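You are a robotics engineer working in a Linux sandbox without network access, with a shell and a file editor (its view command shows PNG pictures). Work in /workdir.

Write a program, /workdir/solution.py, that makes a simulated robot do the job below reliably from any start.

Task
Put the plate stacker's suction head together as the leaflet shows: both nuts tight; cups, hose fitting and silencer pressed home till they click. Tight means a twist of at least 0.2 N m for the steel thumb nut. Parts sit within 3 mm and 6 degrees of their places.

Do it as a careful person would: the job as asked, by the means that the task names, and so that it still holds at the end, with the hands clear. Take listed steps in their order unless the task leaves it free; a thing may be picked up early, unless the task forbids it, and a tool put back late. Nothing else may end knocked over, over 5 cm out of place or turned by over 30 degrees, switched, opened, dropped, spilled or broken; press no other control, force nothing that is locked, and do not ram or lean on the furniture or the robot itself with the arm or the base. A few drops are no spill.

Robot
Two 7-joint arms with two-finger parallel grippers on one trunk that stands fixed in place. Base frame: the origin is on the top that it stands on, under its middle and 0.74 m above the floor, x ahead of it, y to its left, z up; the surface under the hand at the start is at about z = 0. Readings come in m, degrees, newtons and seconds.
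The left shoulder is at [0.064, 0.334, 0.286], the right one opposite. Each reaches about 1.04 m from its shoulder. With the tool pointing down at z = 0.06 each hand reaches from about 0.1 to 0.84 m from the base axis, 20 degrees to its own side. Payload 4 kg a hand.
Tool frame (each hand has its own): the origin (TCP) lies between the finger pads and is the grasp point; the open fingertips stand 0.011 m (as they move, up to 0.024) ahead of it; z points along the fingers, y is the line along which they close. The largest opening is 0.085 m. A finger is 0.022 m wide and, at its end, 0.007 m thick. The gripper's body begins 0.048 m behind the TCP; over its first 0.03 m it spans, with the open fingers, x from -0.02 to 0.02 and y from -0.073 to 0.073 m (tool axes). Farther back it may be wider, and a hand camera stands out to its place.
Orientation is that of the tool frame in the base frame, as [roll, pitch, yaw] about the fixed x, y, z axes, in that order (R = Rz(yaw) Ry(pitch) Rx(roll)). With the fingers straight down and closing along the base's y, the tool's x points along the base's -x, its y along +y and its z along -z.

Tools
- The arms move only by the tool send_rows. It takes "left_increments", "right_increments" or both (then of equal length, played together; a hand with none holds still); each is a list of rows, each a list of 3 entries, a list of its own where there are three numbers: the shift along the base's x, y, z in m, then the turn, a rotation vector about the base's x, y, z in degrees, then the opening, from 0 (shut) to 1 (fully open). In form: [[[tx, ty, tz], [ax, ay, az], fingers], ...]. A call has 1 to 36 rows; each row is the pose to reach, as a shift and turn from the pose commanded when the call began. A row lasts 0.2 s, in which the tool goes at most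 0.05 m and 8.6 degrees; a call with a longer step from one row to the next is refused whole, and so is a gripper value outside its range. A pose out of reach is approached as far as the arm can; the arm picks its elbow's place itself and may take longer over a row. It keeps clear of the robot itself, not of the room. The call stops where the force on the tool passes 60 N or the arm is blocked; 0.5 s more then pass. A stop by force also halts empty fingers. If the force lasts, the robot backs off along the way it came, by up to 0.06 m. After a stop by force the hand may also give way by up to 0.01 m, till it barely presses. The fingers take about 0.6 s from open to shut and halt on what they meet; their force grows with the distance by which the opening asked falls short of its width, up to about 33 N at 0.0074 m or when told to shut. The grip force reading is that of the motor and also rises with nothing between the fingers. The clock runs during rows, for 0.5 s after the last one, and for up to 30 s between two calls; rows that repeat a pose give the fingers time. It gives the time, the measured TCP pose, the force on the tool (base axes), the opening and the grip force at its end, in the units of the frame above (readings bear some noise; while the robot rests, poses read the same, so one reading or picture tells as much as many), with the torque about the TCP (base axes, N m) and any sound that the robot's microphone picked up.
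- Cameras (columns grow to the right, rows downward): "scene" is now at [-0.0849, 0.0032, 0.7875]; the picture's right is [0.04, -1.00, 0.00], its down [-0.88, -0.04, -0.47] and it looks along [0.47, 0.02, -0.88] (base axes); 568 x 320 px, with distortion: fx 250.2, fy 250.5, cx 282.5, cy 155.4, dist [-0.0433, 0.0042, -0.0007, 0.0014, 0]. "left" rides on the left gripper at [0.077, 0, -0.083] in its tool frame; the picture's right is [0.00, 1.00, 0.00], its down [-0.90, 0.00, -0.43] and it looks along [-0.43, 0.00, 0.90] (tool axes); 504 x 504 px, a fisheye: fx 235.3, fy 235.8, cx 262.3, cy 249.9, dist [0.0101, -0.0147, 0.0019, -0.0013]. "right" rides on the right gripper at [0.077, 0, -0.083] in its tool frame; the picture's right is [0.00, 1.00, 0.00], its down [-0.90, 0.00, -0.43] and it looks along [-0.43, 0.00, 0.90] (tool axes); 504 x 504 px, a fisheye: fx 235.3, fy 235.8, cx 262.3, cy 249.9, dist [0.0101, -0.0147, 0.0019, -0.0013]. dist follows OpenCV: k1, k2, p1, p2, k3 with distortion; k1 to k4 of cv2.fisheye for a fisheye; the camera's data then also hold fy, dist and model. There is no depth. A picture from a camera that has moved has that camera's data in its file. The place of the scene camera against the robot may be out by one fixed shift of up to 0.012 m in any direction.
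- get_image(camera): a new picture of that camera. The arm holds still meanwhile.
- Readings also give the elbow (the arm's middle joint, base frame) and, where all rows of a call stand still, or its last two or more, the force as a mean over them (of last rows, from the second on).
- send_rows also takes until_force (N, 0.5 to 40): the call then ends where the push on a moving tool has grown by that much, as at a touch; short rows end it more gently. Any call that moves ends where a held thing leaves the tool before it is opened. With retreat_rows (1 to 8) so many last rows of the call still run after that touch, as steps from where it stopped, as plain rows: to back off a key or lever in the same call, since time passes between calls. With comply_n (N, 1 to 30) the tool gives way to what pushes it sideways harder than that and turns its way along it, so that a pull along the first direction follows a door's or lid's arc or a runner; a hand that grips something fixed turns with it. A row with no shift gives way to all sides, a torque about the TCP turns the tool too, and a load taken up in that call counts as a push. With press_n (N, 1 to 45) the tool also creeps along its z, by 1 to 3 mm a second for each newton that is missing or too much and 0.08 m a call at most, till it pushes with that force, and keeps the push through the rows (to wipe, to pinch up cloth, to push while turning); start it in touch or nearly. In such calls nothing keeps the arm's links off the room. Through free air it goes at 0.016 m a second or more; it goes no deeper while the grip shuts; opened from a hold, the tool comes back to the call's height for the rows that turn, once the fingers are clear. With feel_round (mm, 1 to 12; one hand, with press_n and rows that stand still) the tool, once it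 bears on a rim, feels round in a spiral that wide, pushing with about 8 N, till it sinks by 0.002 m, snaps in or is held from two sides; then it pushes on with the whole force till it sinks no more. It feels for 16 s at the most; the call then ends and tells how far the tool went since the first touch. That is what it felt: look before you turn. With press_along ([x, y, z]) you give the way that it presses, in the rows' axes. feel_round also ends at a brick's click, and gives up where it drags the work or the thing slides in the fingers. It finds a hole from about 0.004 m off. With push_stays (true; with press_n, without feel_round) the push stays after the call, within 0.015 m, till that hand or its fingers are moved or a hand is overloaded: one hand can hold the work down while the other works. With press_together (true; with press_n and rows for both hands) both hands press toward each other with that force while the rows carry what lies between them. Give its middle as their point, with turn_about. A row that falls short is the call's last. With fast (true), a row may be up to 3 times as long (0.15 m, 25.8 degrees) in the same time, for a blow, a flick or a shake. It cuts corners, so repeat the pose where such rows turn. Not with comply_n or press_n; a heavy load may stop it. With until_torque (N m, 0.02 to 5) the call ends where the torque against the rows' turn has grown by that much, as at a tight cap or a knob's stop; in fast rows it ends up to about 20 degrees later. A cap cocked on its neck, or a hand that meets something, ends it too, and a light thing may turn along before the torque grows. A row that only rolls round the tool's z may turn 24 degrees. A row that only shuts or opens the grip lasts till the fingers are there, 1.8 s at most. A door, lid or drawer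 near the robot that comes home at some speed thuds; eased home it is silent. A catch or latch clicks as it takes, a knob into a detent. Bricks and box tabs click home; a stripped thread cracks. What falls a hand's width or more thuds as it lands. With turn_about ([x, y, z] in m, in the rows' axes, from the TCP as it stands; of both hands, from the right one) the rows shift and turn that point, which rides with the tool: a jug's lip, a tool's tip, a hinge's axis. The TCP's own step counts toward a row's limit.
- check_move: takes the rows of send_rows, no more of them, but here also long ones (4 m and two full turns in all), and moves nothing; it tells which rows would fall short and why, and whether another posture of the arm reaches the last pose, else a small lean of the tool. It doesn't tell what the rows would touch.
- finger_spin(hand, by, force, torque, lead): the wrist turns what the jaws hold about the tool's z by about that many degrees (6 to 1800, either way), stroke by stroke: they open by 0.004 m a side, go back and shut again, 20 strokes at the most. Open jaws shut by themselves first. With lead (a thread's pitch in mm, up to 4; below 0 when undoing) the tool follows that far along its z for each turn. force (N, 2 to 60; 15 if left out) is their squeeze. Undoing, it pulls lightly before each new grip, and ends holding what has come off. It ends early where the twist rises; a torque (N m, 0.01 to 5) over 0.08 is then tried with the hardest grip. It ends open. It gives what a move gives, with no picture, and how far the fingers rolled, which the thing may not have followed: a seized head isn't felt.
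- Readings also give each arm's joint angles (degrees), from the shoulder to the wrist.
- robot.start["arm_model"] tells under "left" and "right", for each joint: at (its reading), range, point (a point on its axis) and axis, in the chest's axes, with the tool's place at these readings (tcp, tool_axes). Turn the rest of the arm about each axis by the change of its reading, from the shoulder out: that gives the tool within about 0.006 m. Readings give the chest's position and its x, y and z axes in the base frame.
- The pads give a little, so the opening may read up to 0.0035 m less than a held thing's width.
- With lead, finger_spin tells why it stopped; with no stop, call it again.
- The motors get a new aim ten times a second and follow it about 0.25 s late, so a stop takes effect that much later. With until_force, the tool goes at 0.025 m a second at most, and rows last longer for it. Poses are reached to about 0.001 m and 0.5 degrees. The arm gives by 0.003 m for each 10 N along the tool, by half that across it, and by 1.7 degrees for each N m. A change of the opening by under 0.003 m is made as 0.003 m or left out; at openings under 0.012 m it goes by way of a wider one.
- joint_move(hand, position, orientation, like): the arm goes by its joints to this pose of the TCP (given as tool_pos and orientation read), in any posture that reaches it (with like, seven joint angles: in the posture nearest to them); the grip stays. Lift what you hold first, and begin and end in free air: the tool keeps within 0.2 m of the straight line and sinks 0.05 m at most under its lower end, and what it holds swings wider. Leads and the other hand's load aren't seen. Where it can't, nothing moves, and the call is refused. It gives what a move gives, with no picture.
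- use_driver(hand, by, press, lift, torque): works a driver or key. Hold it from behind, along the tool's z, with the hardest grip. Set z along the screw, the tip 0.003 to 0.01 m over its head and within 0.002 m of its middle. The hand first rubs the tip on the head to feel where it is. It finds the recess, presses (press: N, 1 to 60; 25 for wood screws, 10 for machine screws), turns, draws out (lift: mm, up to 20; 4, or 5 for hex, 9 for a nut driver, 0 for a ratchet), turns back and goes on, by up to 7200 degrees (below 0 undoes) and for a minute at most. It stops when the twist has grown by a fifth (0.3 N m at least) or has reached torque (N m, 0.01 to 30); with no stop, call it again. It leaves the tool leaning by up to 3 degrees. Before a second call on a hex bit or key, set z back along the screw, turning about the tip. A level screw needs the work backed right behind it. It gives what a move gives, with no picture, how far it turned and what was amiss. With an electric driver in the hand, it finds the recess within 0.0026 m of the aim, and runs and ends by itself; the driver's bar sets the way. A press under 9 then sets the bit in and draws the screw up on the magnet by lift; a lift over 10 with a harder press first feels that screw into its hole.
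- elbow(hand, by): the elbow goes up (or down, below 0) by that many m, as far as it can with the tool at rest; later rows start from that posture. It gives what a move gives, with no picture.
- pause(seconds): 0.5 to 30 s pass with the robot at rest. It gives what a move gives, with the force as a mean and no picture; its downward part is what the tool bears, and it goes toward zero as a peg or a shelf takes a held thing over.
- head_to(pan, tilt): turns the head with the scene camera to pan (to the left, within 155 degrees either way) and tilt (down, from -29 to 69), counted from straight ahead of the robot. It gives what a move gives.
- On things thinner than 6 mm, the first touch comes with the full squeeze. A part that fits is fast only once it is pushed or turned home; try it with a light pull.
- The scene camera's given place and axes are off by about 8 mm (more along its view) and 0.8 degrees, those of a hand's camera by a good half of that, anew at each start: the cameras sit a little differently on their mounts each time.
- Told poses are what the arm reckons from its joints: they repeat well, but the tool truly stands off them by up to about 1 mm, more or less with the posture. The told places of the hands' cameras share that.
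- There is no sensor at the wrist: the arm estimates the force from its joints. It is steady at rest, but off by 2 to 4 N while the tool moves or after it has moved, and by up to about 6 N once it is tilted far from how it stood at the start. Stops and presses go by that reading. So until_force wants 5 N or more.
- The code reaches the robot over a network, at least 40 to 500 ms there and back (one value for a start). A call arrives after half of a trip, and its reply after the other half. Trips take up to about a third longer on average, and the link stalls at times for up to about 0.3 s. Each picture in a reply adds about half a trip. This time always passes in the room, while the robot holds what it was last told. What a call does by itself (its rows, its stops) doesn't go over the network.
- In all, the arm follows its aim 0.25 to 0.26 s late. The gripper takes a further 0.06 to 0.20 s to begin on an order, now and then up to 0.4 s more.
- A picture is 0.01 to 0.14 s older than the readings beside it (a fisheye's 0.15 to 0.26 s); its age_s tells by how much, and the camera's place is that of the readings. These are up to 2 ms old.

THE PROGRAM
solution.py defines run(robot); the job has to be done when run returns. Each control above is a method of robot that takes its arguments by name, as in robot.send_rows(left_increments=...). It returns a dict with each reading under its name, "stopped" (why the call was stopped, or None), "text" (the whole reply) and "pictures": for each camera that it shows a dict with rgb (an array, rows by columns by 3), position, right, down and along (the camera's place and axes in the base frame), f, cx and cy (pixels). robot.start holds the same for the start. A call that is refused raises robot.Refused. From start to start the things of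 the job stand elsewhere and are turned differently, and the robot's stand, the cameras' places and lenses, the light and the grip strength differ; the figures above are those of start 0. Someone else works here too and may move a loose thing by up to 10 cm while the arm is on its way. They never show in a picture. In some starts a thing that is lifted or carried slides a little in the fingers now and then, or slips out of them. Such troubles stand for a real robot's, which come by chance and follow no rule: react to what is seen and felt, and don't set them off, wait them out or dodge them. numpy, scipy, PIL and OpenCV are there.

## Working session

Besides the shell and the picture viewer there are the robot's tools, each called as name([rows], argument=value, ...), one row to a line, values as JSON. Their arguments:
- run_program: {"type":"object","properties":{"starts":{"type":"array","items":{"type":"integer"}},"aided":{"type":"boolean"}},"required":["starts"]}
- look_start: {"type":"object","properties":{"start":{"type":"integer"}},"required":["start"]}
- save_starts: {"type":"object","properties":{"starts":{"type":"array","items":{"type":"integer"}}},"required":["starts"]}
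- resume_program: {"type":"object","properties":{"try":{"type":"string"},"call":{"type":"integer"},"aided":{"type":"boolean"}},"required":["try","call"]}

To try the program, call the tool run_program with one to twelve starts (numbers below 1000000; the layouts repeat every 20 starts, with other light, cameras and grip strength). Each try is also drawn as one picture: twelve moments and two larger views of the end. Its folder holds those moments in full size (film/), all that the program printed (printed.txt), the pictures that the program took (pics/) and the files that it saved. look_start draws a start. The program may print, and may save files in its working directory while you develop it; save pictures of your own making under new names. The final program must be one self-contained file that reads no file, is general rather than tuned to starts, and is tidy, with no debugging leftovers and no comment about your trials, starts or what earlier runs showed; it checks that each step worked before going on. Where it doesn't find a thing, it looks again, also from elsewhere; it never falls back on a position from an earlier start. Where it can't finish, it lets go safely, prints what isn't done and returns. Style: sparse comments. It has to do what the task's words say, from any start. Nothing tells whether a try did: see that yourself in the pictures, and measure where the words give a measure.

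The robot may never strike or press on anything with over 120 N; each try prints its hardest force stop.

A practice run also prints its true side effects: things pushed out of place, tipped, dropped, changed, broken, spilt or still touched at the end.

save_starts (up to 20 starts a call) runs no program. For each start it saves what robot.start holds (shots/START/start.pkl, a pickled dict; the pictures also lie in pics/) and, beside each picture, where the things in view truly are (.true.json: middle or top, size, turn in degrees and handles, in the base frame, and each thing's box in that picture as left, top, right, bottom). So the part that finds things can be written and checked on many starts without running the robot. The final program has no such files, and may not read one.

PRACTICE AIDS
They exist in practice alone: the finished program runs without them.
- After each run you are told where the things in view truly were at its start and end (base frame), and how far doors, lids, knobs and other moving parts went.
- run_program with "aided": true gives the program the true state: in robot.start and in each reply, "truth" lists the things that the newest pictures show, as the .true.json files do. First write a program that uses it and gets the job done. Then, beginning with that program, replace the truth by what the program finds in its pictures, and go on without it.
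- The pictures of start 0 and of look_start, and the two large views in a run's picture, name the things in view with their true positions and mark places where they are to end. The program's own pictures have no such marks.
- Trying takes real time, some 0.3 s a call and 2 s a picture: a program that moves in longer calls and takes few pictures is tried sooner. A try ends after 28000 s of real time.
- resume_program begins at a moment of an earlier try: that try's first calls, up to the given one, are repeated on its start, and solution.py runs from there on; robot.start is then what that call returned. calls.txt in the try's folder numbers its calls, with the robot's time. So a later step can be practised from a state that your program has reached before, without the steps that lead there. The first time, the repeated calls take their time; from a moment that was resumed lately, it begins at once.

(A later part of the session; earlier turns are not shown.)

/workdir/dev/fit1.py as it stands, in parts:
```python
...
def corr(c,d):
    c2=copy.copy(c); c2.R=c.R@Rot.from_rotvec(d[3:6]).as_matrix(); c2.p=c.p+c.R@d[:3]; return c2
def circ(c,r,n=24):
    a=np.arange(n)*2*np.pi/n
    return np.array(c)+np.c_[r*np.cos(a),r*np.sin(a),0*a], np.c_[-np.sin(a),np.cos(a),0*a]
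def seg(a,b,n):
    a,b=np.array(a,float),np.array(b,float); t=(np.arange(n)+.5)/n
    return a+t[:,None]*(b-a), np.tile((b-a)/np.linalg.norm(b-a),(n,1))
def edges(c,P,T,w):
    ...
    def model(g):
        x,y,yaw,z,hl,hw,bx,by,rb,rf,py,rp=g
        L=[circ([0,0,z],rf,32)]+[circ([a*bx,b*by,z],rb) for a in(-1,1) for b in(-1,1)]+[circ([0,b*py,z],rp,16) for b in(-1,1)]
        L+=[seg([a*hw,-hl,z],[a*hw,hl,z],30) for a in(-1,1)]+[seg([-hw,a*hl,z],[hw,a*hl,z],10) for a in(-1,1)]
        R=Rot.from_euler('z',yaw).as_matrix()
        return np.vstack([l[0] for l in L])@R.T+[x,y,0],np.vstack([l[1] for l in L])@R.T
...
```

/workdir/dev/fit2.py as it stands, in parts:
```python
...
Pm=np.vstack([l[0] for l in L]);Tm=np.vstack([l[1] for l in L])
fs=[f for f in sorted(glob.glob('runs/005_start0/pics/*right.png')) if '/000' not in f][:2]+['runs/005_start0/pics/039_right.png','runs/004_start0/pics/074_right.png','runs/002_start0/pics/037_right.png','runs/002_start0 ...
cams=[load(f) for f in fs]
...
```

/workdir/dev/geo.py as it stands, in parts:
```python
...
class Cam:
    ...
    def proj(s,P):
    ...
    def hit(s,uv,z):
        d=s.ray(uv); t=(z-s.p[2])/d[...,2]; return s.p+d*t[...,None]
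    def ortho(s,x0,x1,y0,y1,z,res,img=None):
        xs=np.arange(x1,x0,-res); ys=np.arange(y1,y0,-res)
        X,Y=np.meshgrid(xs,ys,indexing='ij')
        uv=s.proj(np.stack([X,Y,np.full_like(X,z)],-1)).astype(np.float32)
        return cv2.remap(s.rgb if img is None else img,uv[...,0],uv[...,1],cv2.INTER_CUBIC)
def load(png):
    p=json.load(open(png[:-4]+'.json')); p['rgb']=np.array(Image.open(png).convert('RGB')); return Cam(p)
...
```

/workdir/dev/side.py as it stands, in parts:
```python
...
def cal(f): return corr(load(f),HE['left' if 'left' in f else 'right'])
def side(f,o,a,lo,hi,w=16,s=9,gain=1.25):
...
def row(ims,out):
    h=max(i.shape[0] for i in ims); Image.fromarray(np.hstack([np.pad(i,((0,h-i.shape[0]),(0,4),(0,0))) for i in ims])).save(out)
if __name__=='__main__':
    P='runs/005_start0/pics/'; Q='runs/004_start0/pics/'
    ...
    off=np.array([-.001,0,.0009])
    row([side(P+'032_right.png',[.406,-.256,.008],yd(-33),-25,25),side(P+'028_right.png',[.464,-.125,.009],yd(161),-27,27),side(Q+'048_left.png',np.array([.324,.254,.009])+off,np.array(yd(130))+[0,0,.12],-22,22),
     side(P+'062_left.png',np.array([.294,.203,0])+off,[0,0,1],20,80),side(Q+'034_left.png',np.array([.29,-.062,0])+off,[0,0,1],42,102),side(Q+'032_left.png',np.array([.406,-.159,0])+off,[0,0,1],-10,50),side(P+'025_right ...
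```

View /workdir/pics/a.png

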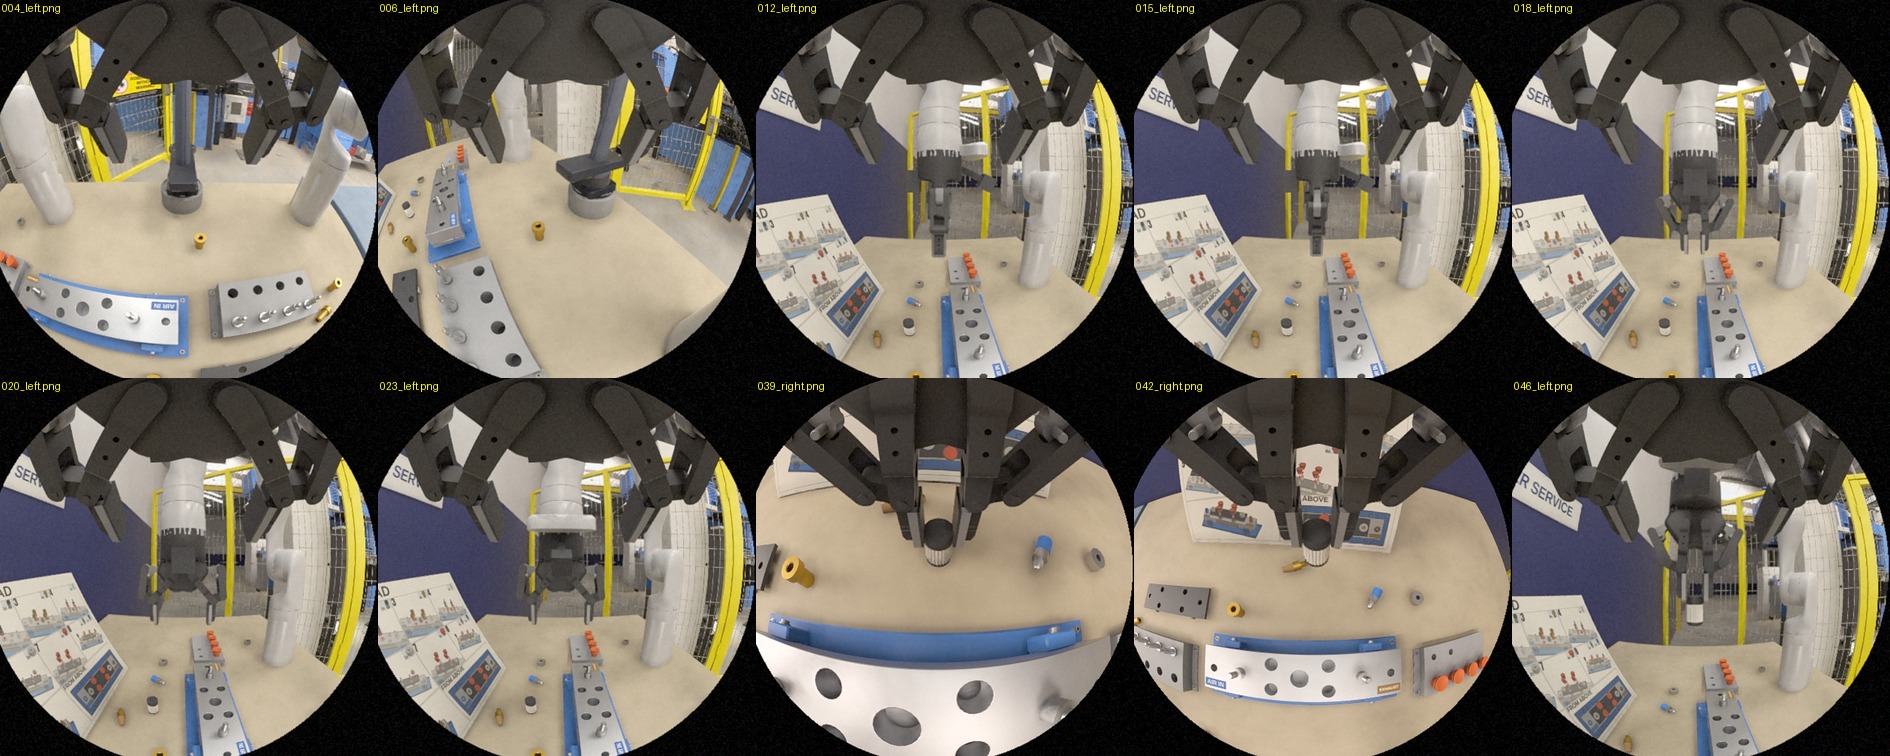

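```bash
cd /workdir; cat > dev/plane.py <<'EOF'
import sys; sys.path.insert(0,'dev')
from side import *
def plane(f,o,b,a,ur,vr,s,step=20,gain=1.6):
    c=cal(f); o,b,a=[np.array(x,float) for x in (o,b,a)]
    U,V=np.meshgrid(np.arange(ur[0],ur[1],1/s),np.arange(vr[1],vr[0],-1/s))
    p=c.proj(o+(U[...,None]*b+V[...,None]*a)*1e-3).astype(np.float32)
    im=cv2.remap(c.rgb,p[...,0],p[...,1],cv2.INTER_LANCZOS4); im=(255*(im/255)**(1/gain)).astype(np.uint8)
    for v in range(int(np.ceil(vr[0]/step)*step),int(vr[1]),step):
        y=int((vr[1]-v)*s); cv2.putText(im,str(v),(2,y+4),0,.35,(255,0,0))
        for u in range(int(np.ceil(ur[0]/step)*step),int(ur[1]),step):
            cv2.circle(im,(int((u-ur[0])*s),y),1,(0,255,0),-1); cv2.putText(im,str(u),(int((u-ur[0])*s)-8,im.shape[0]-3),0,.3,(255,0,0))
    return im
if __name__=='__main__':
    P='runs/006_start0/pics/'; o=[.35,-.2,.2]
    row([plane(P+'015_left.png',o,[-1,0,0],[0,0,1],(-60,130),(-40,230),2.4),plane(P+'018_left.png',o,[-1,0,0],[0,0,1],(-90,90),(-40,230),2.4),plane(P+'023_left.png',o,[-1,0,0],[0,0,1],(-90,90),(-40,230),2.4),
     plane('runs/005_start0/pics/060_left.png',[0,0,0],[-1,0,0],[0,0,1],(-130,130),(-20,250),2.4)],'pics/a.png')
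    a=Image.open('pics/a.png')
    row([side(P+'046_left.png',[.35,-.145,.3],[0,0,1],-60,-5,gain=1.5),side(P+'084_left.png',[.35,-.145,.3],[0,0,1],-45,10,gain=1.5),side(P+'104_right.png',[.35,-.0555,.3],[0,0,1],-75,-20,gain=1.5),side(P+'121_right.png',[.35,-.055,.3],[0,0,1],-55,0,gain=1.5),
      side('runs/005_start0/pics/028_right.png',[.464,-.125,.009],[np.cos(2.17),np.sin(2.17),0],-27,28),plane(P+'004_left.png',[0,0,.1],[0,1,0],[-1,0,0],(-80,80),(-130,70),2.4)],'pics/b.png')
    b=Image.open('pics/b.png'); o=Image.new('RGB',(max(a.width,b.width),a.height+b.height)); o.paste(a,(0,0)); o.paste(b,(0,a.height)); o.save('pics/a.png')
EOF
python3 dev/plane.py
```

```text
(no output)
```

View /workdir/pics/a.png

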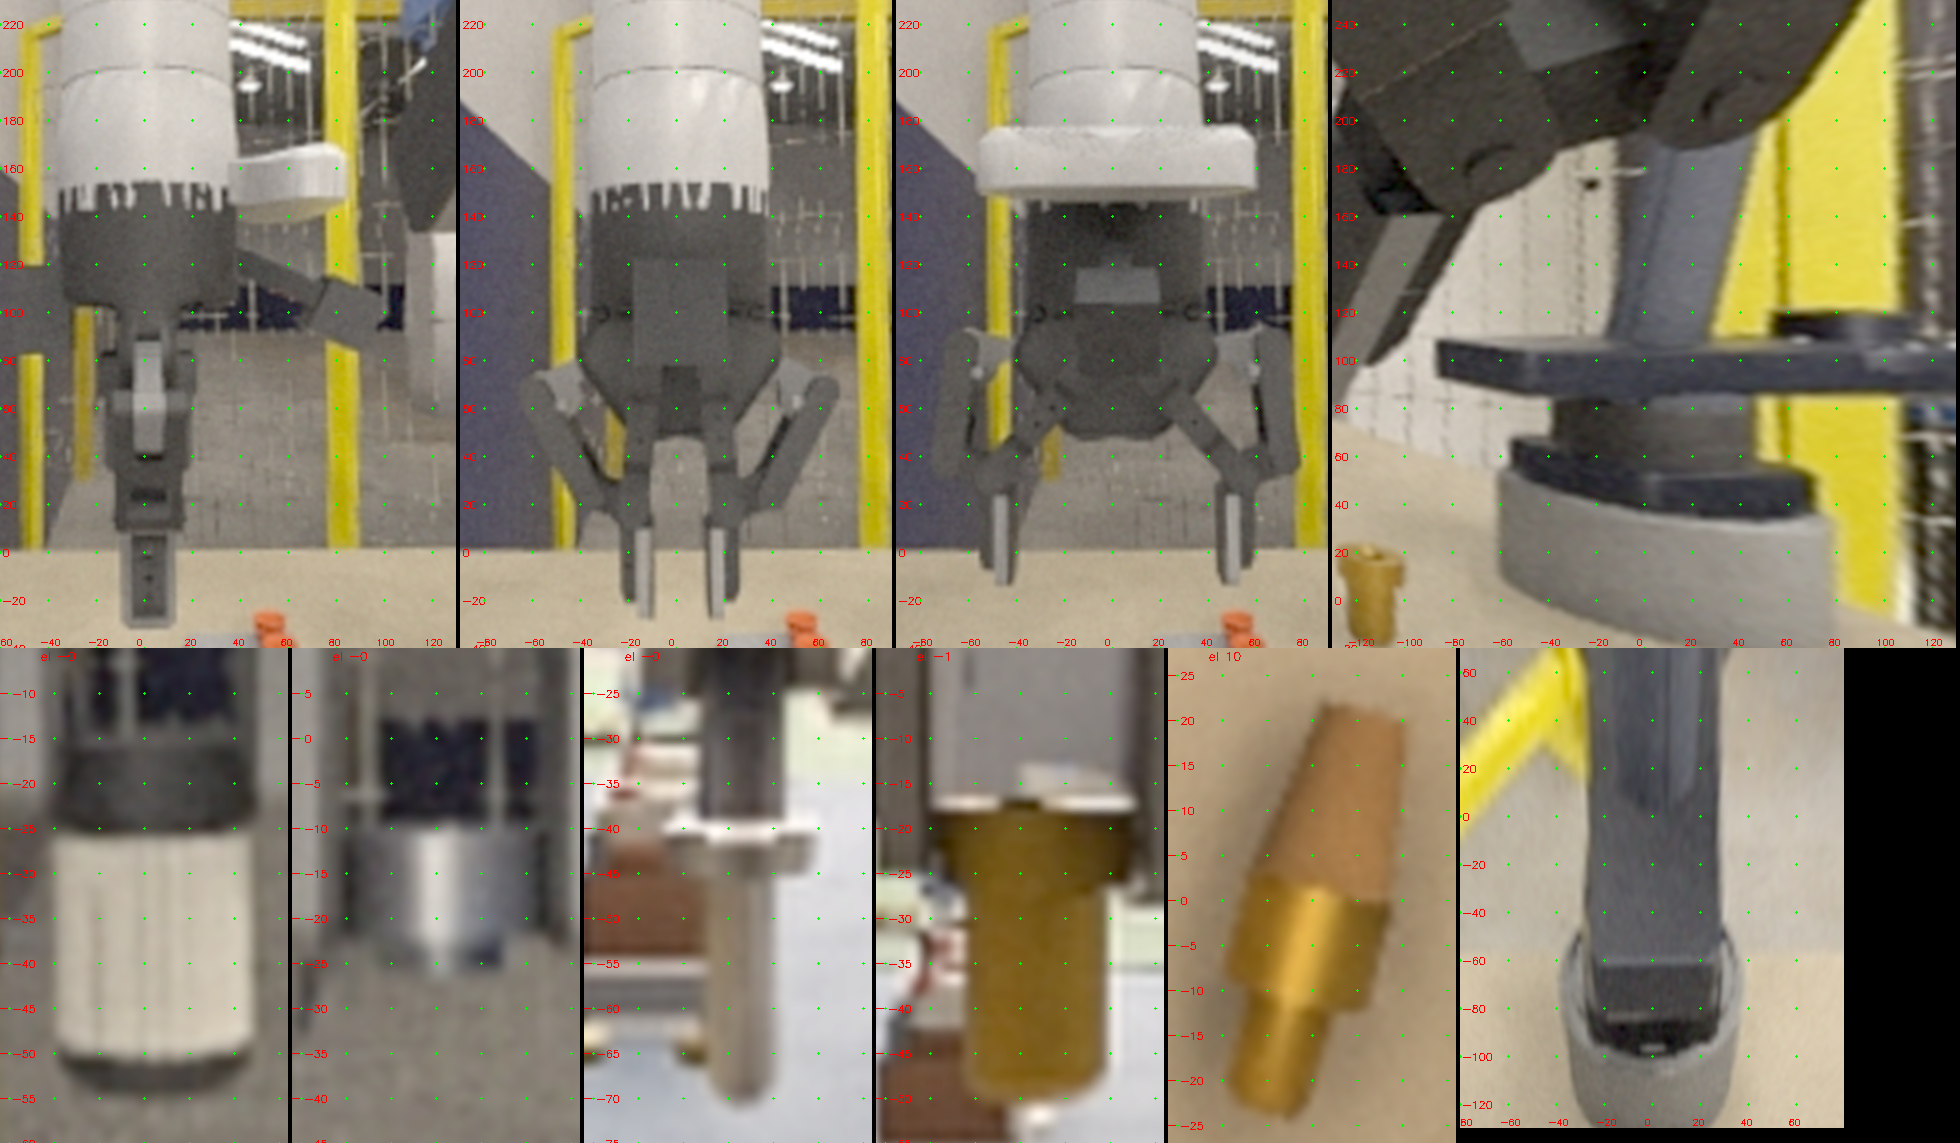

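```bash
cd /workdir
python3 -c "
import sys,json; sys.path.insert(0,'dev')
from geo import *
acc=[];lf=[]
for s in range(20):
    c=load(f'shots/{s}/pics/000_scene.png'); kp=[t for t in json.load(open(f'shots/{s}/pics/000_scene.true.json'))['things'] if t['name']=='keeper plate'][0]['centre']
    bx,by=kp[0]-.1,kp[1]-.26
    acc.append(c.ortho(bx-.5,bx+.6,by-1.0,by+.8,0,.002))
    if s in(0,4,7,15,17,18): lf.append(c.ortho(bx+.1,bx+1.0,by-.5,by+.45,0,.003))
m=np.median(np.array(acc),0).astype(np.uint8)
for x in np.arange(-.4,.6,.1):
    for y in np.arange(-.9,.8,.1):
        cv2.circle(m,(int((.8-y)/.002),int((.6-x)/.002)),1,(255,0,0),-1)
    cv2.putText(m,'%.1f'%x,(0,int((.6-x)/.002)),0,.4,(255,0,0))
for y in np.arange(-.9,.8,.1): cv2.putText(m,'%.1f'%y,(int((.8-y)/.002)-10,545),0,.35,(255,0,0))
L=np.vstack([np.hstack(lf[:3]),np.hstack(lf[3:])])[:550]
Image.fromarray(np.hstack([m,L])).save('pics/a.png')
c=load('shots/9/pics/000_scene.png'); print(c.hit(np.array([[1108-568+12,1240-960],[1000-568,1]]),-.74))
for s,pts in((9,[(458,215),(452,100)]),(1,[(445,235),(436,78)]),(14,[(442,270),(443,75)]),(6,[(490,300)]),(12,[(497,290)])):
    c=load(f'shots/{s}/pics/000_scene.png'); kp=[t for t in json.load(open(f'shots/{s}/pics/000_scene.true.json'))['things'] if t['name']=='keeper plate'][0]['centre']
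    print(s,kp,c.hit(np.array(pts),-.74)-[kp[0]-.1,kp[1]-.26,0])
"
```

```text
Traceback (most recent call last):
  File "<string>", line 10, in <module>
    m=np.median(np.array(acc),0).astype(np.uint8)
                ~~~~~~~~^^^^^
ValueError: setting an array element with a sequence. The requested array has an inhomogeneous shape after 2 dimensions. The detected shape was (20, 550) + inhomogeneous part.
```

View /workdir/pics/a.png

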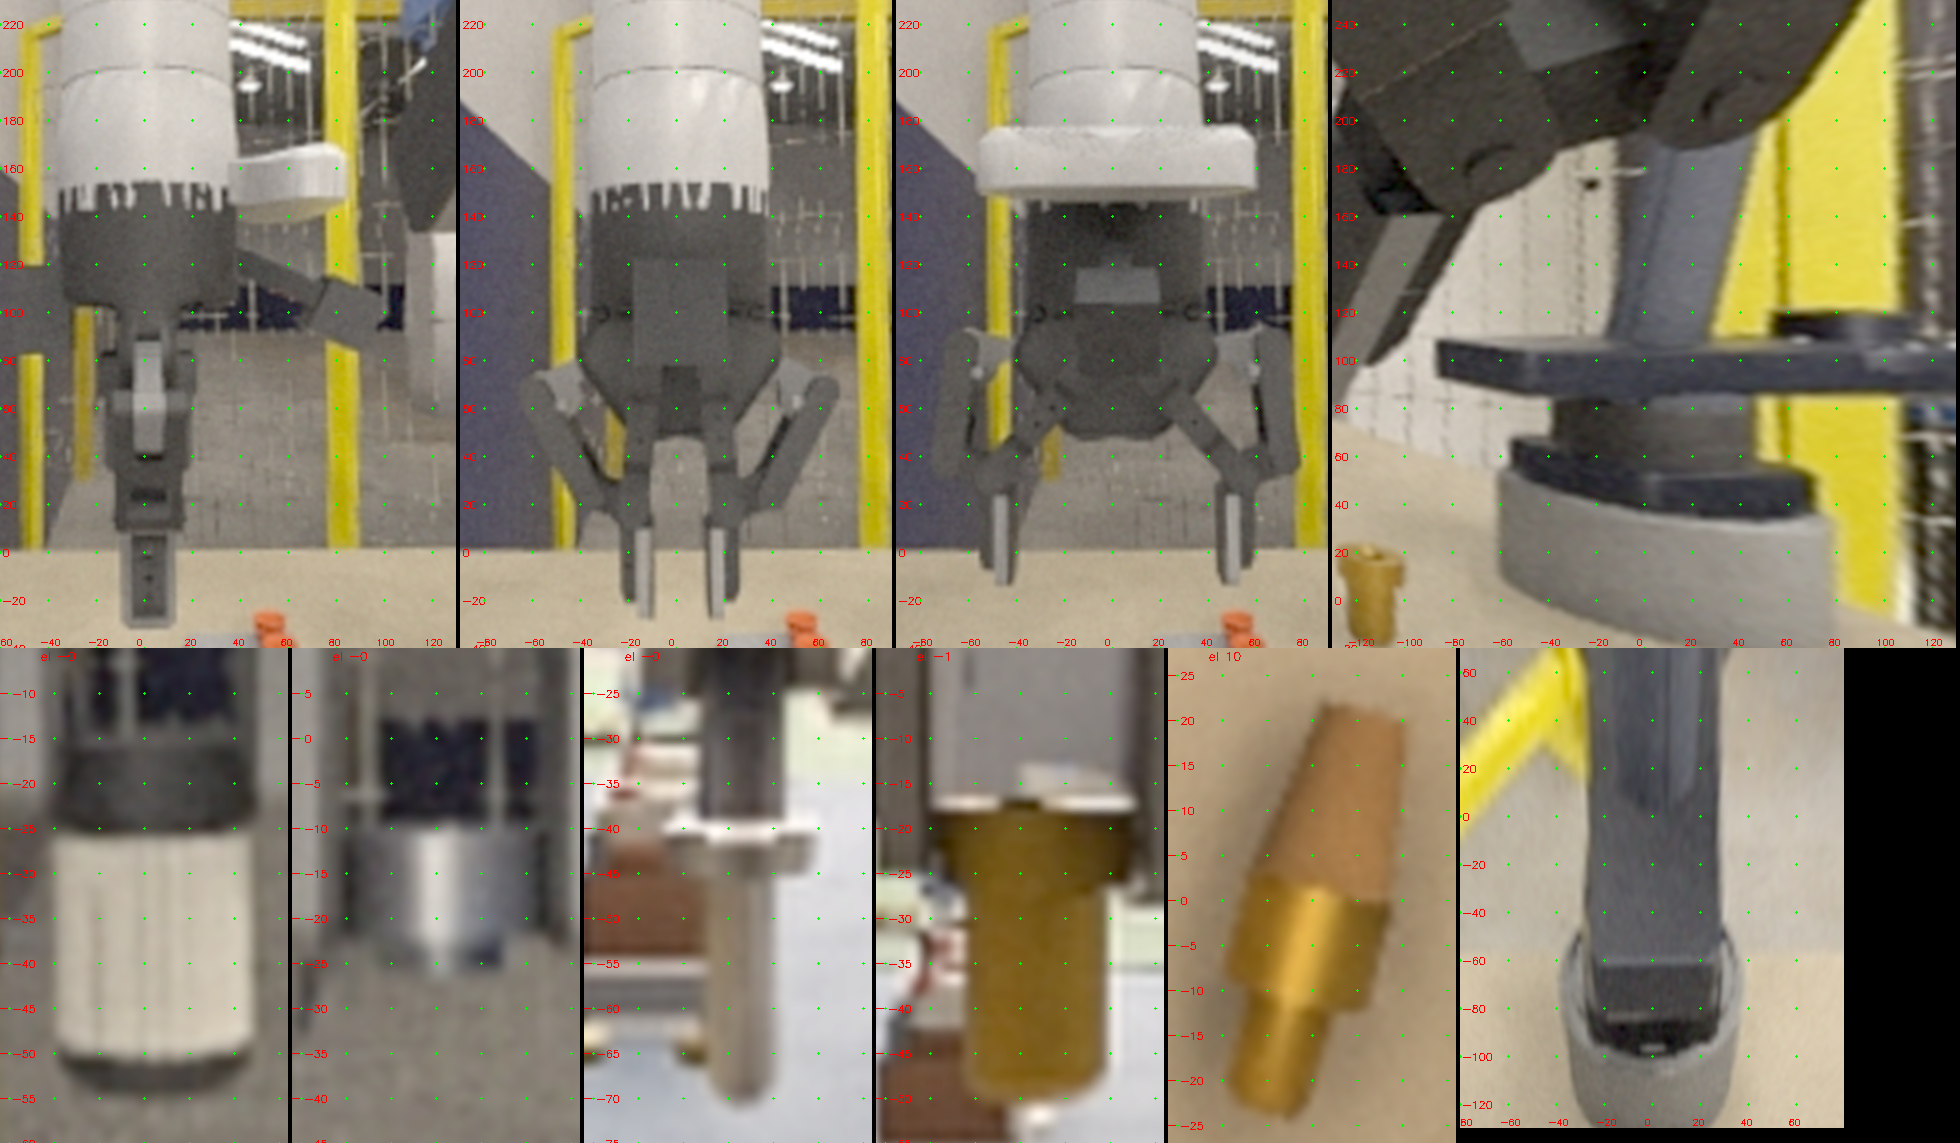

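```bash
cd /workdir; sed -i 's/xs=np.arange(x1,x0,-res); ys=np.arange(y1,y0,-res)/xs=x1-res*np.arange(round((x1-x0)\/res)); ys=y1-res*np.arange(round((y1-y0)\/res))/' dev/geo.py
python3 -c "
import sys,json; sys.path.insert(0,'dev')
from geo import *
acc=[];lf=[]
for s in range(20):
    c=load(f'shots/{s}/pics/000_scene.png'); kp=[t for t in json.load(open(f'shots/{s}/pics/000_scene.true.json'))['things'] if t['name']=='keeper plate'][0]['centre']
    bx,by=kp[0]-.1,kp[1]-.26
    acc.append(c.ortho(bx-.5,bx+.6,by-1.0,by+.8,0,.002))
    if s in(0,4,7,15,17,18): lf.append(c.ortho(bx+.1,bx+.7,by-.4,by+.35,0,.003))
m=np.median(np.array(acc),0).astype(np.uint8)
for x in np.arange(-.4,.6,.1):
    for y in np.arange(-.9,.8,.1):
        cv2.circle(m,(int((.8-y)/.002),int((.6-x)/.002)),1,(255,0,0),-1)
    cv2.putText(m,'%.1f'%x,(0,int((.6-x)/.002)),0,.4,(255,0,0))
for y in np.arange(-.9,.8,.1): cv2.putText(m,'%.1f'%y,(int((.8-y)/.002)-10,545),0,.35,(255,0,0))
L=np.vstack([np.hstack(lf[:2]),np.hstack(lf[2:4]),np.hstack(lf[4:])])[:550]
Image.fromarray(np.hstack([m,L])).save('pics/a.png')
for s,pts in((9,[(458,215),(452,100)]),(1,[(445,235),(436,78)]),(14,[(442,270),(443,75)]),(6,[(490,300)]),(12,[(497,290)])):
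    c=load(f'shots/{s}/pics/000_scene.png'); kp=[t for t in json.load(open(f'shots/{s}/pics/000_scene.true.json'))['things'] if t['name']=='keeper plate'][0]['centre']
    print(s,kp,c.hit(np.array(pts),-.74)-[kp[0]-.1,kp[1]-.26,0])
"
```

```text
9 [0.39, 0.07, 0.015] [[-0.54969754 -1.10691605 -0.74      ]
 [ 0.29500305 -1.83314425 -0.74      ]]
1 [0.39, 0.02, 0.015] [[-0.63199143 -0.87892381 -0.74      ]
 [ 0.4363412  -2.03985955 -0.74      ]]
14 [0.39, 0.12, 0.015] [[-0.92474593 -0.68759013 -0.74      ]
 [ 0.22435309 -1.62748187 -0.74      ]]
6 [0.34, 0.27, 0.015] [[-0.54475024 -1.03051853 -0.74      ]]
12 [0.39, 0.22, 0.015] [[-0.62135044 -1.01100328 -0.74      ]]
```

View /workdir/pics/a.png

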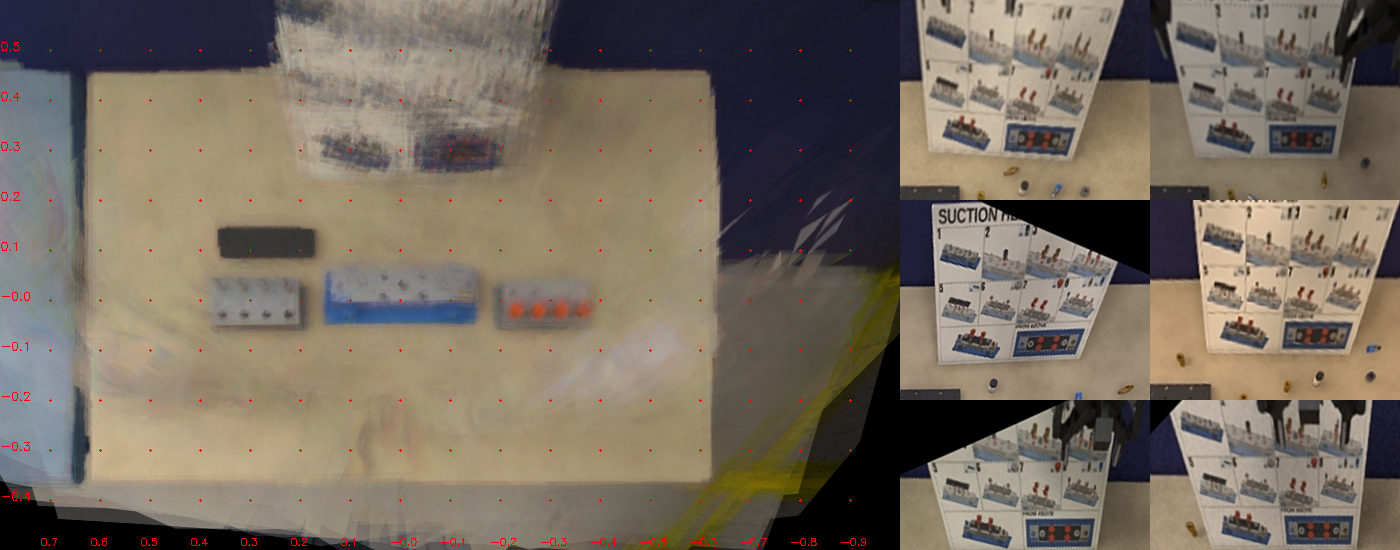

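```bash
cd /workdir
cat > dev/fit3.py <<'EOF'
import sys; sys.path.insert(0,'dev')
from plane import *
def fit(fs,model,g0,names,off):
    cams=[cal(f) for f in fs]; v=np.array(g0)*1e-3
    for w in [6,5,4,3,2,2]:
        P,T=model(v); E=[edges(c,P+off,T,w) for c in cams]
        s=least_squares(lambda v:np.concatenate([((c.proj(model(v)[0]+off)-e)*n).sum(1)[ok] for c,(e,n,ok) in zip(cams,E)]),v,loss='cauchy',f_scale=max(.3,w/6),x_scale=1e-3); v=s.x
    print('%.2f'%np.median(abs(s.fun)),dict(zip(names.split(),np.round(v*1e3,2).tolist())))
def cat(L): return np.vstack([l[0] for l in L]),np.vstack([l[1] for l in L])
def rect(x,y,hx,hy,z): return [seg([x+a*hx,y-hy,z],[x+a*hx,y+hy,z],20) for a in(-1,1)]+[seg([x-hx,y+a*hy,z],[x+hx,y+a*hy,z],12) for a in(-1,1)]
A='runs/002_start0/pics/';Q='runs/004_start0/pics/';S='runs/006_start0/pics/'
oL=np.array([.2888,-.14,.0009]); oR=np.array([.2905,-.1401,-.0006])
fit([A+'025_left.png',A+'028_left.png',A+'030_left.png',Q+'038_left.png',Q+'043_left.png',S+'004_left.png'],lambda g:cat(rect(*g[:5])+[circ([g[5],g[6]+k*.042,g[4]],g[7]) for k in range(4)]),[-20,280,42,85,31,-42,217,8.4],'x y hx hy z holex holey r',oL)
fit([A+'034_right.png',Q+'057_right.png',Q+'059_right.png','runs/005_start0/pics/054_right.png'],lambda g:cat(rect(*g[:5])+[circ([g[5],g[6]-k*g[8],g[4]],g[7]) for k in range(2)]),[-20,-280,42,85,20,4,-217,5.3,42],'x y hx hy z holex holey r d',oR)
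fit([Q+'046_left.png',Q+'048_left.png',A+'028_left.png',A+'011_left.png',Q+'043_left.png'],lambda g:cat(rect(*g[:5])+[circ([g[0]+a*.017,g[1]+b*.036,g[4]],g[5]) for a in(-1,1) for b in(-1,1)]+[circ([g[0],g[1]+b*g[6],g[4]],g[7]) for b in(-1,1)]),[100,260,28,94,18,5.5,78,4.6],'x y hx hy z r sy sr',oL)
row([plane(A+'030_left.png',oL,[0,-1,0],[1,0,0],(-400,-160),(-80,140),2.3,gain=1.2),plane(A+'025_left.png',oL+[0,0,.004],[0,-1,0],[1,0,0],(-260,-40),(-80,140),2.3,gain=1.2),plane(A+'037_right.png',oR+[0,0,.004],[0,-1,0],[1,0,0],(60,260),(-80,140),2.3,gain=1.2),plane(Q+'034_left.png',oL+[-.044,0,0],[0,-1,0],[0,0,1],(-160,-60),(-10,60),4,step=10,gain=1.2)],'pics/a.png')
EOF
python3 dev/fit3.py
```

```text
0.19 {'x': -19.95, 'y': 279.85, 'hx': 43.89, 'hy': 84.02, 'z': 32.41, 'holex': -43.85, 'holey': 216.84, 'r': 8.31}
0.16 {'x': -19.87, 'y': -280.27, 'hx': 43.82, 'hy': 84.02, 'z': 20.43, 'holex': 4.11, 'holey': -217.29, 'r': 5.37, 'd': 42.14}
0.24 {'x': 100.19, 'y': 259.89, 'hx': 28.14, 'hy': 94.09, 'z': 17.8, 'r': 5.8, 'sy': 78.21, 'sr': 4.56}
```

View /workdir/pics/a.png

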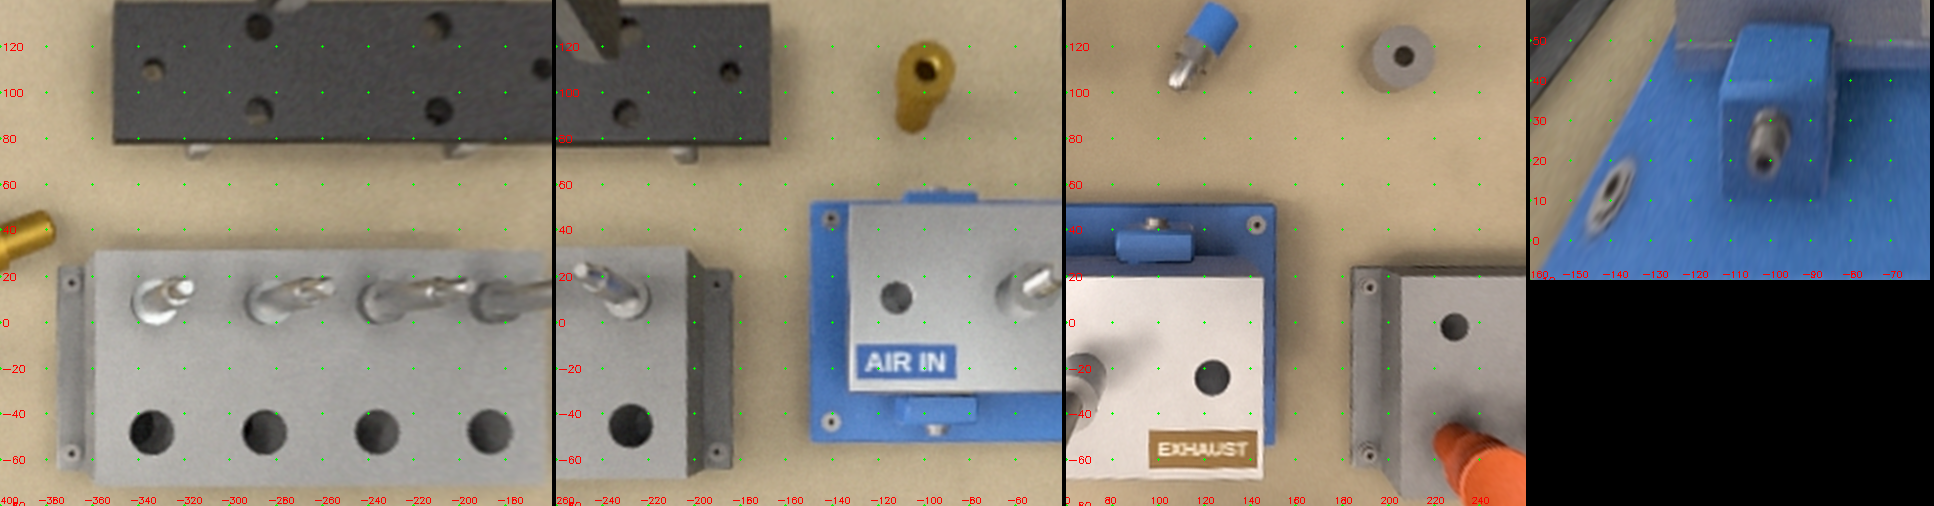

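```bash
cd /workdir
python3 -c "
import sys,re,glob; sys.path.insert(0,'dev')
from geo import *
from scipy.spatial.transform import Rotation as Rot
np.set_printoptions(precision=2,suppress=True,linewidth=200)
def rel(c,p,o):
    R=Rot.from_euler('xyz',o,degrees=True).as_matrix(); return (c.p-p)@R*1e3, Rot.from_matrix(R.T@c.R).as_euler('xyz',degrees=True)
for st in range(5):
  s=pickle.load(open(f'shots/{st}/start.pkl','rb'))
  print(*[rel(Cam(s['pictures'][h]),s[h+'_tool_pos'],s[h+'_orientation']) for h in('left','right')])
fs=[f for f in sorted(glob.glob('runs/004_start0/pics/*left.png')) if '/000' not in f]
for f,l in list(zip(fs,open('runs/004_start0/printed.txt')))[:13:2]:
    a=[eval(x) for x in re.findall(r'\[.*?\]',l)]; print(rel(load(f),a[0],a[1]))
"
```

```text
(array([ 77.2 ,  -0.23, -84.1 ]), array([-25.37,   0.1 ,  89.98])) (array([ 76.06,  -0.91, -83.33]), array([-25.39,   0.14,  90.07]))
(array([ 76.95,  -0.39, -84.27]), array([-25.42,   0.02,  89.92])) (array([ 75.05,  -0.33, -83.53]), array([-25.35,   0.07,  89.95]))
(array([ 76.5 ,   0.27, -83.9 ]), array([-25.43,  -0.  ,  90.01])) (array([ 78.5 ,   1.26, -83.2 ]), array([-25.51,  -0.01,  90.02]))
(array([ 76.4,   0.2, -83.9]), array([-25.44,   0.03,  90.09])) (array([ 77.06,   1.57, -83.33]), array([-25.42,  -0.03,  90.01]))
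(array([ 76.9,   0.6, -84. ]), array([-25.48,   0.04,  90.07])) (array([ 78.8 ,  -0.19, -83.1 ]), array([-25.51,   0.05,  90.05]))
(array([ 77.2,  -0.2, -84.1]), array([-25.34,   0.1 ,  90.05]))
(array([ 76.9 ,   0.33, -83.9 ]), array([-25.63,   0.13,  90.06]))
(array([ 76.55,   0.17, -83.93]), array([-25.61,  -0.06,  90.03]))
(array([ 77.04,   0.49, -83.57]), array([-25.58,   0.06,  90.03]))
(array([ 77.36,   0.04, -83.94]), array([-25.36,   0.06,  89.96]))
(array([ 77.1 ,  -0.15, -84.2 ]), array([-25.39,   0.09,  90.02]))
(array([ 76.4 ,  -0.15, -83.89]), array([-25.34,   0.15,  90.08]))
```

```bash
cd /workdir; cat > dev/fit4.py <<'EOF'
import sys,re; sys.path.insert(0,'dev')
from side import *
np.set_printoptions(precision=2,suppress=True,linewidth=200)
z=.052
L=[circ([0,0,z],.0114,32)]+[circ([a*.017,b*.036,z],.00837) for a in(-1,1) for b in(-1,1)]+[circ([0,b*.119,z],.00525,16) for b in(-1,1)]
L+=[seg([a*.03175,-.135,z],[a*.03175,.135,z],30) for a in(-1,1)]
Pm=np.vstack([l[0] for l in L])+[.29,-.14,0];Tm=np.vstack([l[1] for l in L])
fs=[f for f in sorted(glob.glob('runs/004_start0/pics/*left.png')) if '/000' not in f][:13]
for f,l in zip(fs,open('runs/004_start0/printed.txt')):
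    a=[eval(x) for x in re.findall(r'\[.*?\]',l)]; c=cal(f); v=np.zeros(6); told=load(f)
    for w in (5,3,2,2):
        e,n,ok=edges(corr(c,v),Pm,Tm,w)
        v=least_squares(lambda v:np.r_[((corr(c,v).proj(Pm)-e)*n).sum(1)[ok],v[3:]*1e3],v,loss='cauchy',f_scale=.4,x_scale=1e-3).x
    t=corr(c,v); R=Rot.from_euler('xyz',a[1],degrees=True).as_matrix(); p=np.array(a[0])
    loc=c.R.T@(told.p-told.R@(np.array([0,0,0]))-c.p)
    Rn=Rot.from_euler('xyz',[-25.45,0,90],degrees=True).as_matrix(); off=Rn.T@np.array([-.077,0,.084])
    tcp_cam=told.p+told.R@off; tcp_true=t.p+t.R@(c.R.T@(tcp_cam-c.p)); cmd=np.round(p,2)
    print(l[:3],'true-cmd',(tcp_true-cmd)*1e3,'toldcam-cmd',(tcp_cam-cmd)*1e3,'toldtool-cmd',(p-cmd)*1e3)
EOF
python3 dev/fit4.py
```

```text
cal true-cmd [ 1.02  0.15 -0.73] toldcam-cmd [-0.46  0.27  0.05] toldtool-cmd [-0.1  0.4  0.1]
cal true-cmd [ 1.12  0.23 -0.61] toldcam-cmd [ 0.    0.57 -0.15] toldtool-cmd [ 0.2  0.4 -0.2]
cal true-cmd [ 0.83  0.61 -0.88] toldcam-cmd [-0.23  0.97  0.05] toldtool-cmd [ 0.2  0.6 -0.1]
cal true-cmd [ 0.28 -0.05 -0.62] toldcam-cmd [-1.07 -0.05  0.51] toldtool-cmd [-0.2 -0.1  0. ]
cal true-cmd [ 0.69 -0.16 -1.09] toldcam-cmd [-0.48 -0.23  0.05] toldtool-cmd [ 0.2 -0.2 -0.1]
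cal true-cmd [ 0.32  0.11 -0.65] toldcam-cmd [-0.91  0.54  0.17] toldtool-cmd [-0.1  0.4  0.1]
cal true-cmd [ 0.79  0.41 -0.82] toldcam-cmd [-0.34  0.44 -0.36] toldtool-cmd [ 0.2  0.3 -0.1]
cal true-cmd [ 1.52 -0.12 -0.41] toldcam-cmd [-0.19  0.06 -0.29] toldtool-cmd [ 0.4 -0.1  0.1]
bar true-cmd [ 0.53  0.36 -1.35] toldcam-cmd [-0.68  0.69 -0.29] toldtool-cmd [-0.2  0.5 -0.1]
bar true-cmd [ 0.75 -0.01 -0.77] toldcam-cmd [-0.49 -0.02  0.11] toldtool-cmd [0.1 0.3 0.3]
bar true-cmd [ 0.83  0.03 -1.46] toldcam-cmd [-0.39 -0.24 -0.29] toldtool-cmd [-0.2 -0.2 -0.4]
bar true-cmd [ 1.12 -0.11 -0.37] toldcam-cmd [-0.03 -0.18  0.2 ] toldtool-cmd [-0.2  0.   0.5]
bar true-cmd [ 0.96  0.29 -0.77] toldcam-cmd [ 0.01  0.27 -0.25] toldtool-cmd [-0.5  0.3 -0.3]
```

```bash
cd /workdir; python3 -c "
import sys,re,glob; sys.path.insert(0,'dev')
from geo import *
from scipy.spatial.transform import Rotation as Rot
np.set_printoptions(precision=2,suppress=True,linewidth=200)
fs=[f for f in sorted(glob.glob('runs/005_start0/pics/*.png')) if '/000' not in f]
ls=[l for l in open('runs/005_start0/printed.txt') if not l.startswith('STOP')]
for f,l in zip(fs,ls):
    a=[eval(x) for x in re.findall(r'\[.*?\]',l)]; c=load(f); R=Rot.from_euler('xyz',a[1],degrees=True).as_matrix()
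    d=(c.p-a[0]-R@[.077,0,-.0835])*1e3
    print(f[-9:-4],a[0],a[1],'base',d,'tool',d@R,Rot.from_matrix(R.T@c.R).as_euler('xyz',degrees=True))
"
```

```text
right [0.2897, -0.14, 0.1401] [-179.9, 0.1, -179.9] base [ 1.35 -0.61 -0.07] tool [-1.34 -0.61  0.07] [-25.39   0.14  90.06]
right [0.2896, -0.1403, 0.1395] [180.0, 0.1, 130.3] base [ 1.6  -1.14 -0.07] tool [-1.9   0.48  0.07] [-25.2   -0.05  89.97]
right [0.2898, -0.1414, 0.1395] [-180.0, -0.1, 129.9] base [ 1.3  -0.76  0.07] tool [-1.42  0.51 -0.07] [-25.36  -0.02  90.04]
right [0.2899, -0.1426, 0.1397] [-180.0, -0.1, 129.9] base [ 1.2  -0.66 -0.43] tool [-1.28  0.5   0.43] [-25.38  -0.02  90.05]
right [0.4665, -0.2582, 0.0297] [179.8, -0.2, -50.5] base [ 1.08 -0.8  -0.07] tool [ 1.3  -0.33  0.07] [-25.66  -0.03  90.07]
right [0.4592, -0.3428, 0.0299] [179.8, -0.2, -50.5] base [ 1.08 -0.6  -0.57] tool [ 1.15 -0.46  0.57] [-25.65  -0.    90.05]
right [0.4295, -0.3427, 0.0298] [-172.2, -6.4, -50.9] base [ 1.05 -0.83 -0.39] tool [ 1.25 -0.22  0.57] [-25.63   0.07  90.05]
right [0.4396, -0.3425, 0.0999] [179.7, -0.1, -50.5] base [ 1.08 -1.08 -0.53] tool [ 1.51 -0.15  0.53] [-25.7    0.02  90.04]
right [0.449, -0.0875, 0.0995] [179.7, -0.1, -140.1] base [ 1.08 -0.67 -0.13] tool [-0.4  -1.2   0.13] [-25.5    0.15  90.03]
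right [0.4632, -0.1924, 0.0999] [179.7, -0.1, -140.5] base [ 1.22 -0.88 -0.53] tool [-0.39 -1.46  0.52] [-25.49   0.11  90.  ]
right [0.4634, -0.1923, 0.0501] [179.7, -0.1, -140.5] base [ 1.12 -0.88 -0.53] tool [-0.31 -1.4   0.53] [-25.51   0.14  90.01]
right [0.4635, -0.1926, 0.0998] [179.7, -0.1, -140.5] base [ 0.92 -0.48 -0.53] tool [-0.41 -0.96  0.53] [-25.5    0.1   89.99]
right [0.3994, -0.1226, 0.1005] [179.7, 0.0, 39.5] base [ 1.26 -1.02 -0.5 ] tool [0.33 1.58 0.51] [-25.53  -0.14  90.07]
right [0.4055, -0.1616, 0.12] [-147.3, -24.5, 32.2] base [ 1.23 -0.34 -0.17] tool [ 0.71  1.07 -0.08] [-25.48  -0.09  90.1 ]
right [0.4051, -0.1613, 0.0748] [-147.3, -24.5, 32.2] base [ 1.23 -0.54 -0.37] tool [ 0.53  1.29 -0.05] [-25.48  -0.08  90.1 ]
right [0.2344, -0.4229, 0.0945] [-142.6, -27.0, 120.3] base [ 0.83 -0.82 -0.16] tool [-1.08  0.02 -0.48] [-25.35   0.01  89.96]
_left [0.3072, 0.2161, 0.1352] [-177.7, 44.0, 86.5] base [-0.86 -1.03  0.37] tool [-1.04 -0.78  0.52] [-25.33  -0.25  89.98]
_left [0.3033, 0.2282, 0.1318] [-178.8, 43.5, 87.7] base [-0.19 -0.96  0.95] tool [-1.35 -0.16 -0.02] [-25.33  -0.22  89.99]
_left [0.2903, -0.0754, 0.1497] [-179.5, 50.0, 90.0] base [-0.53 -0.46  0.81] tool [-0.92 -0.53 -0.17] [-25.34  -0.07  89.9 ]
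```

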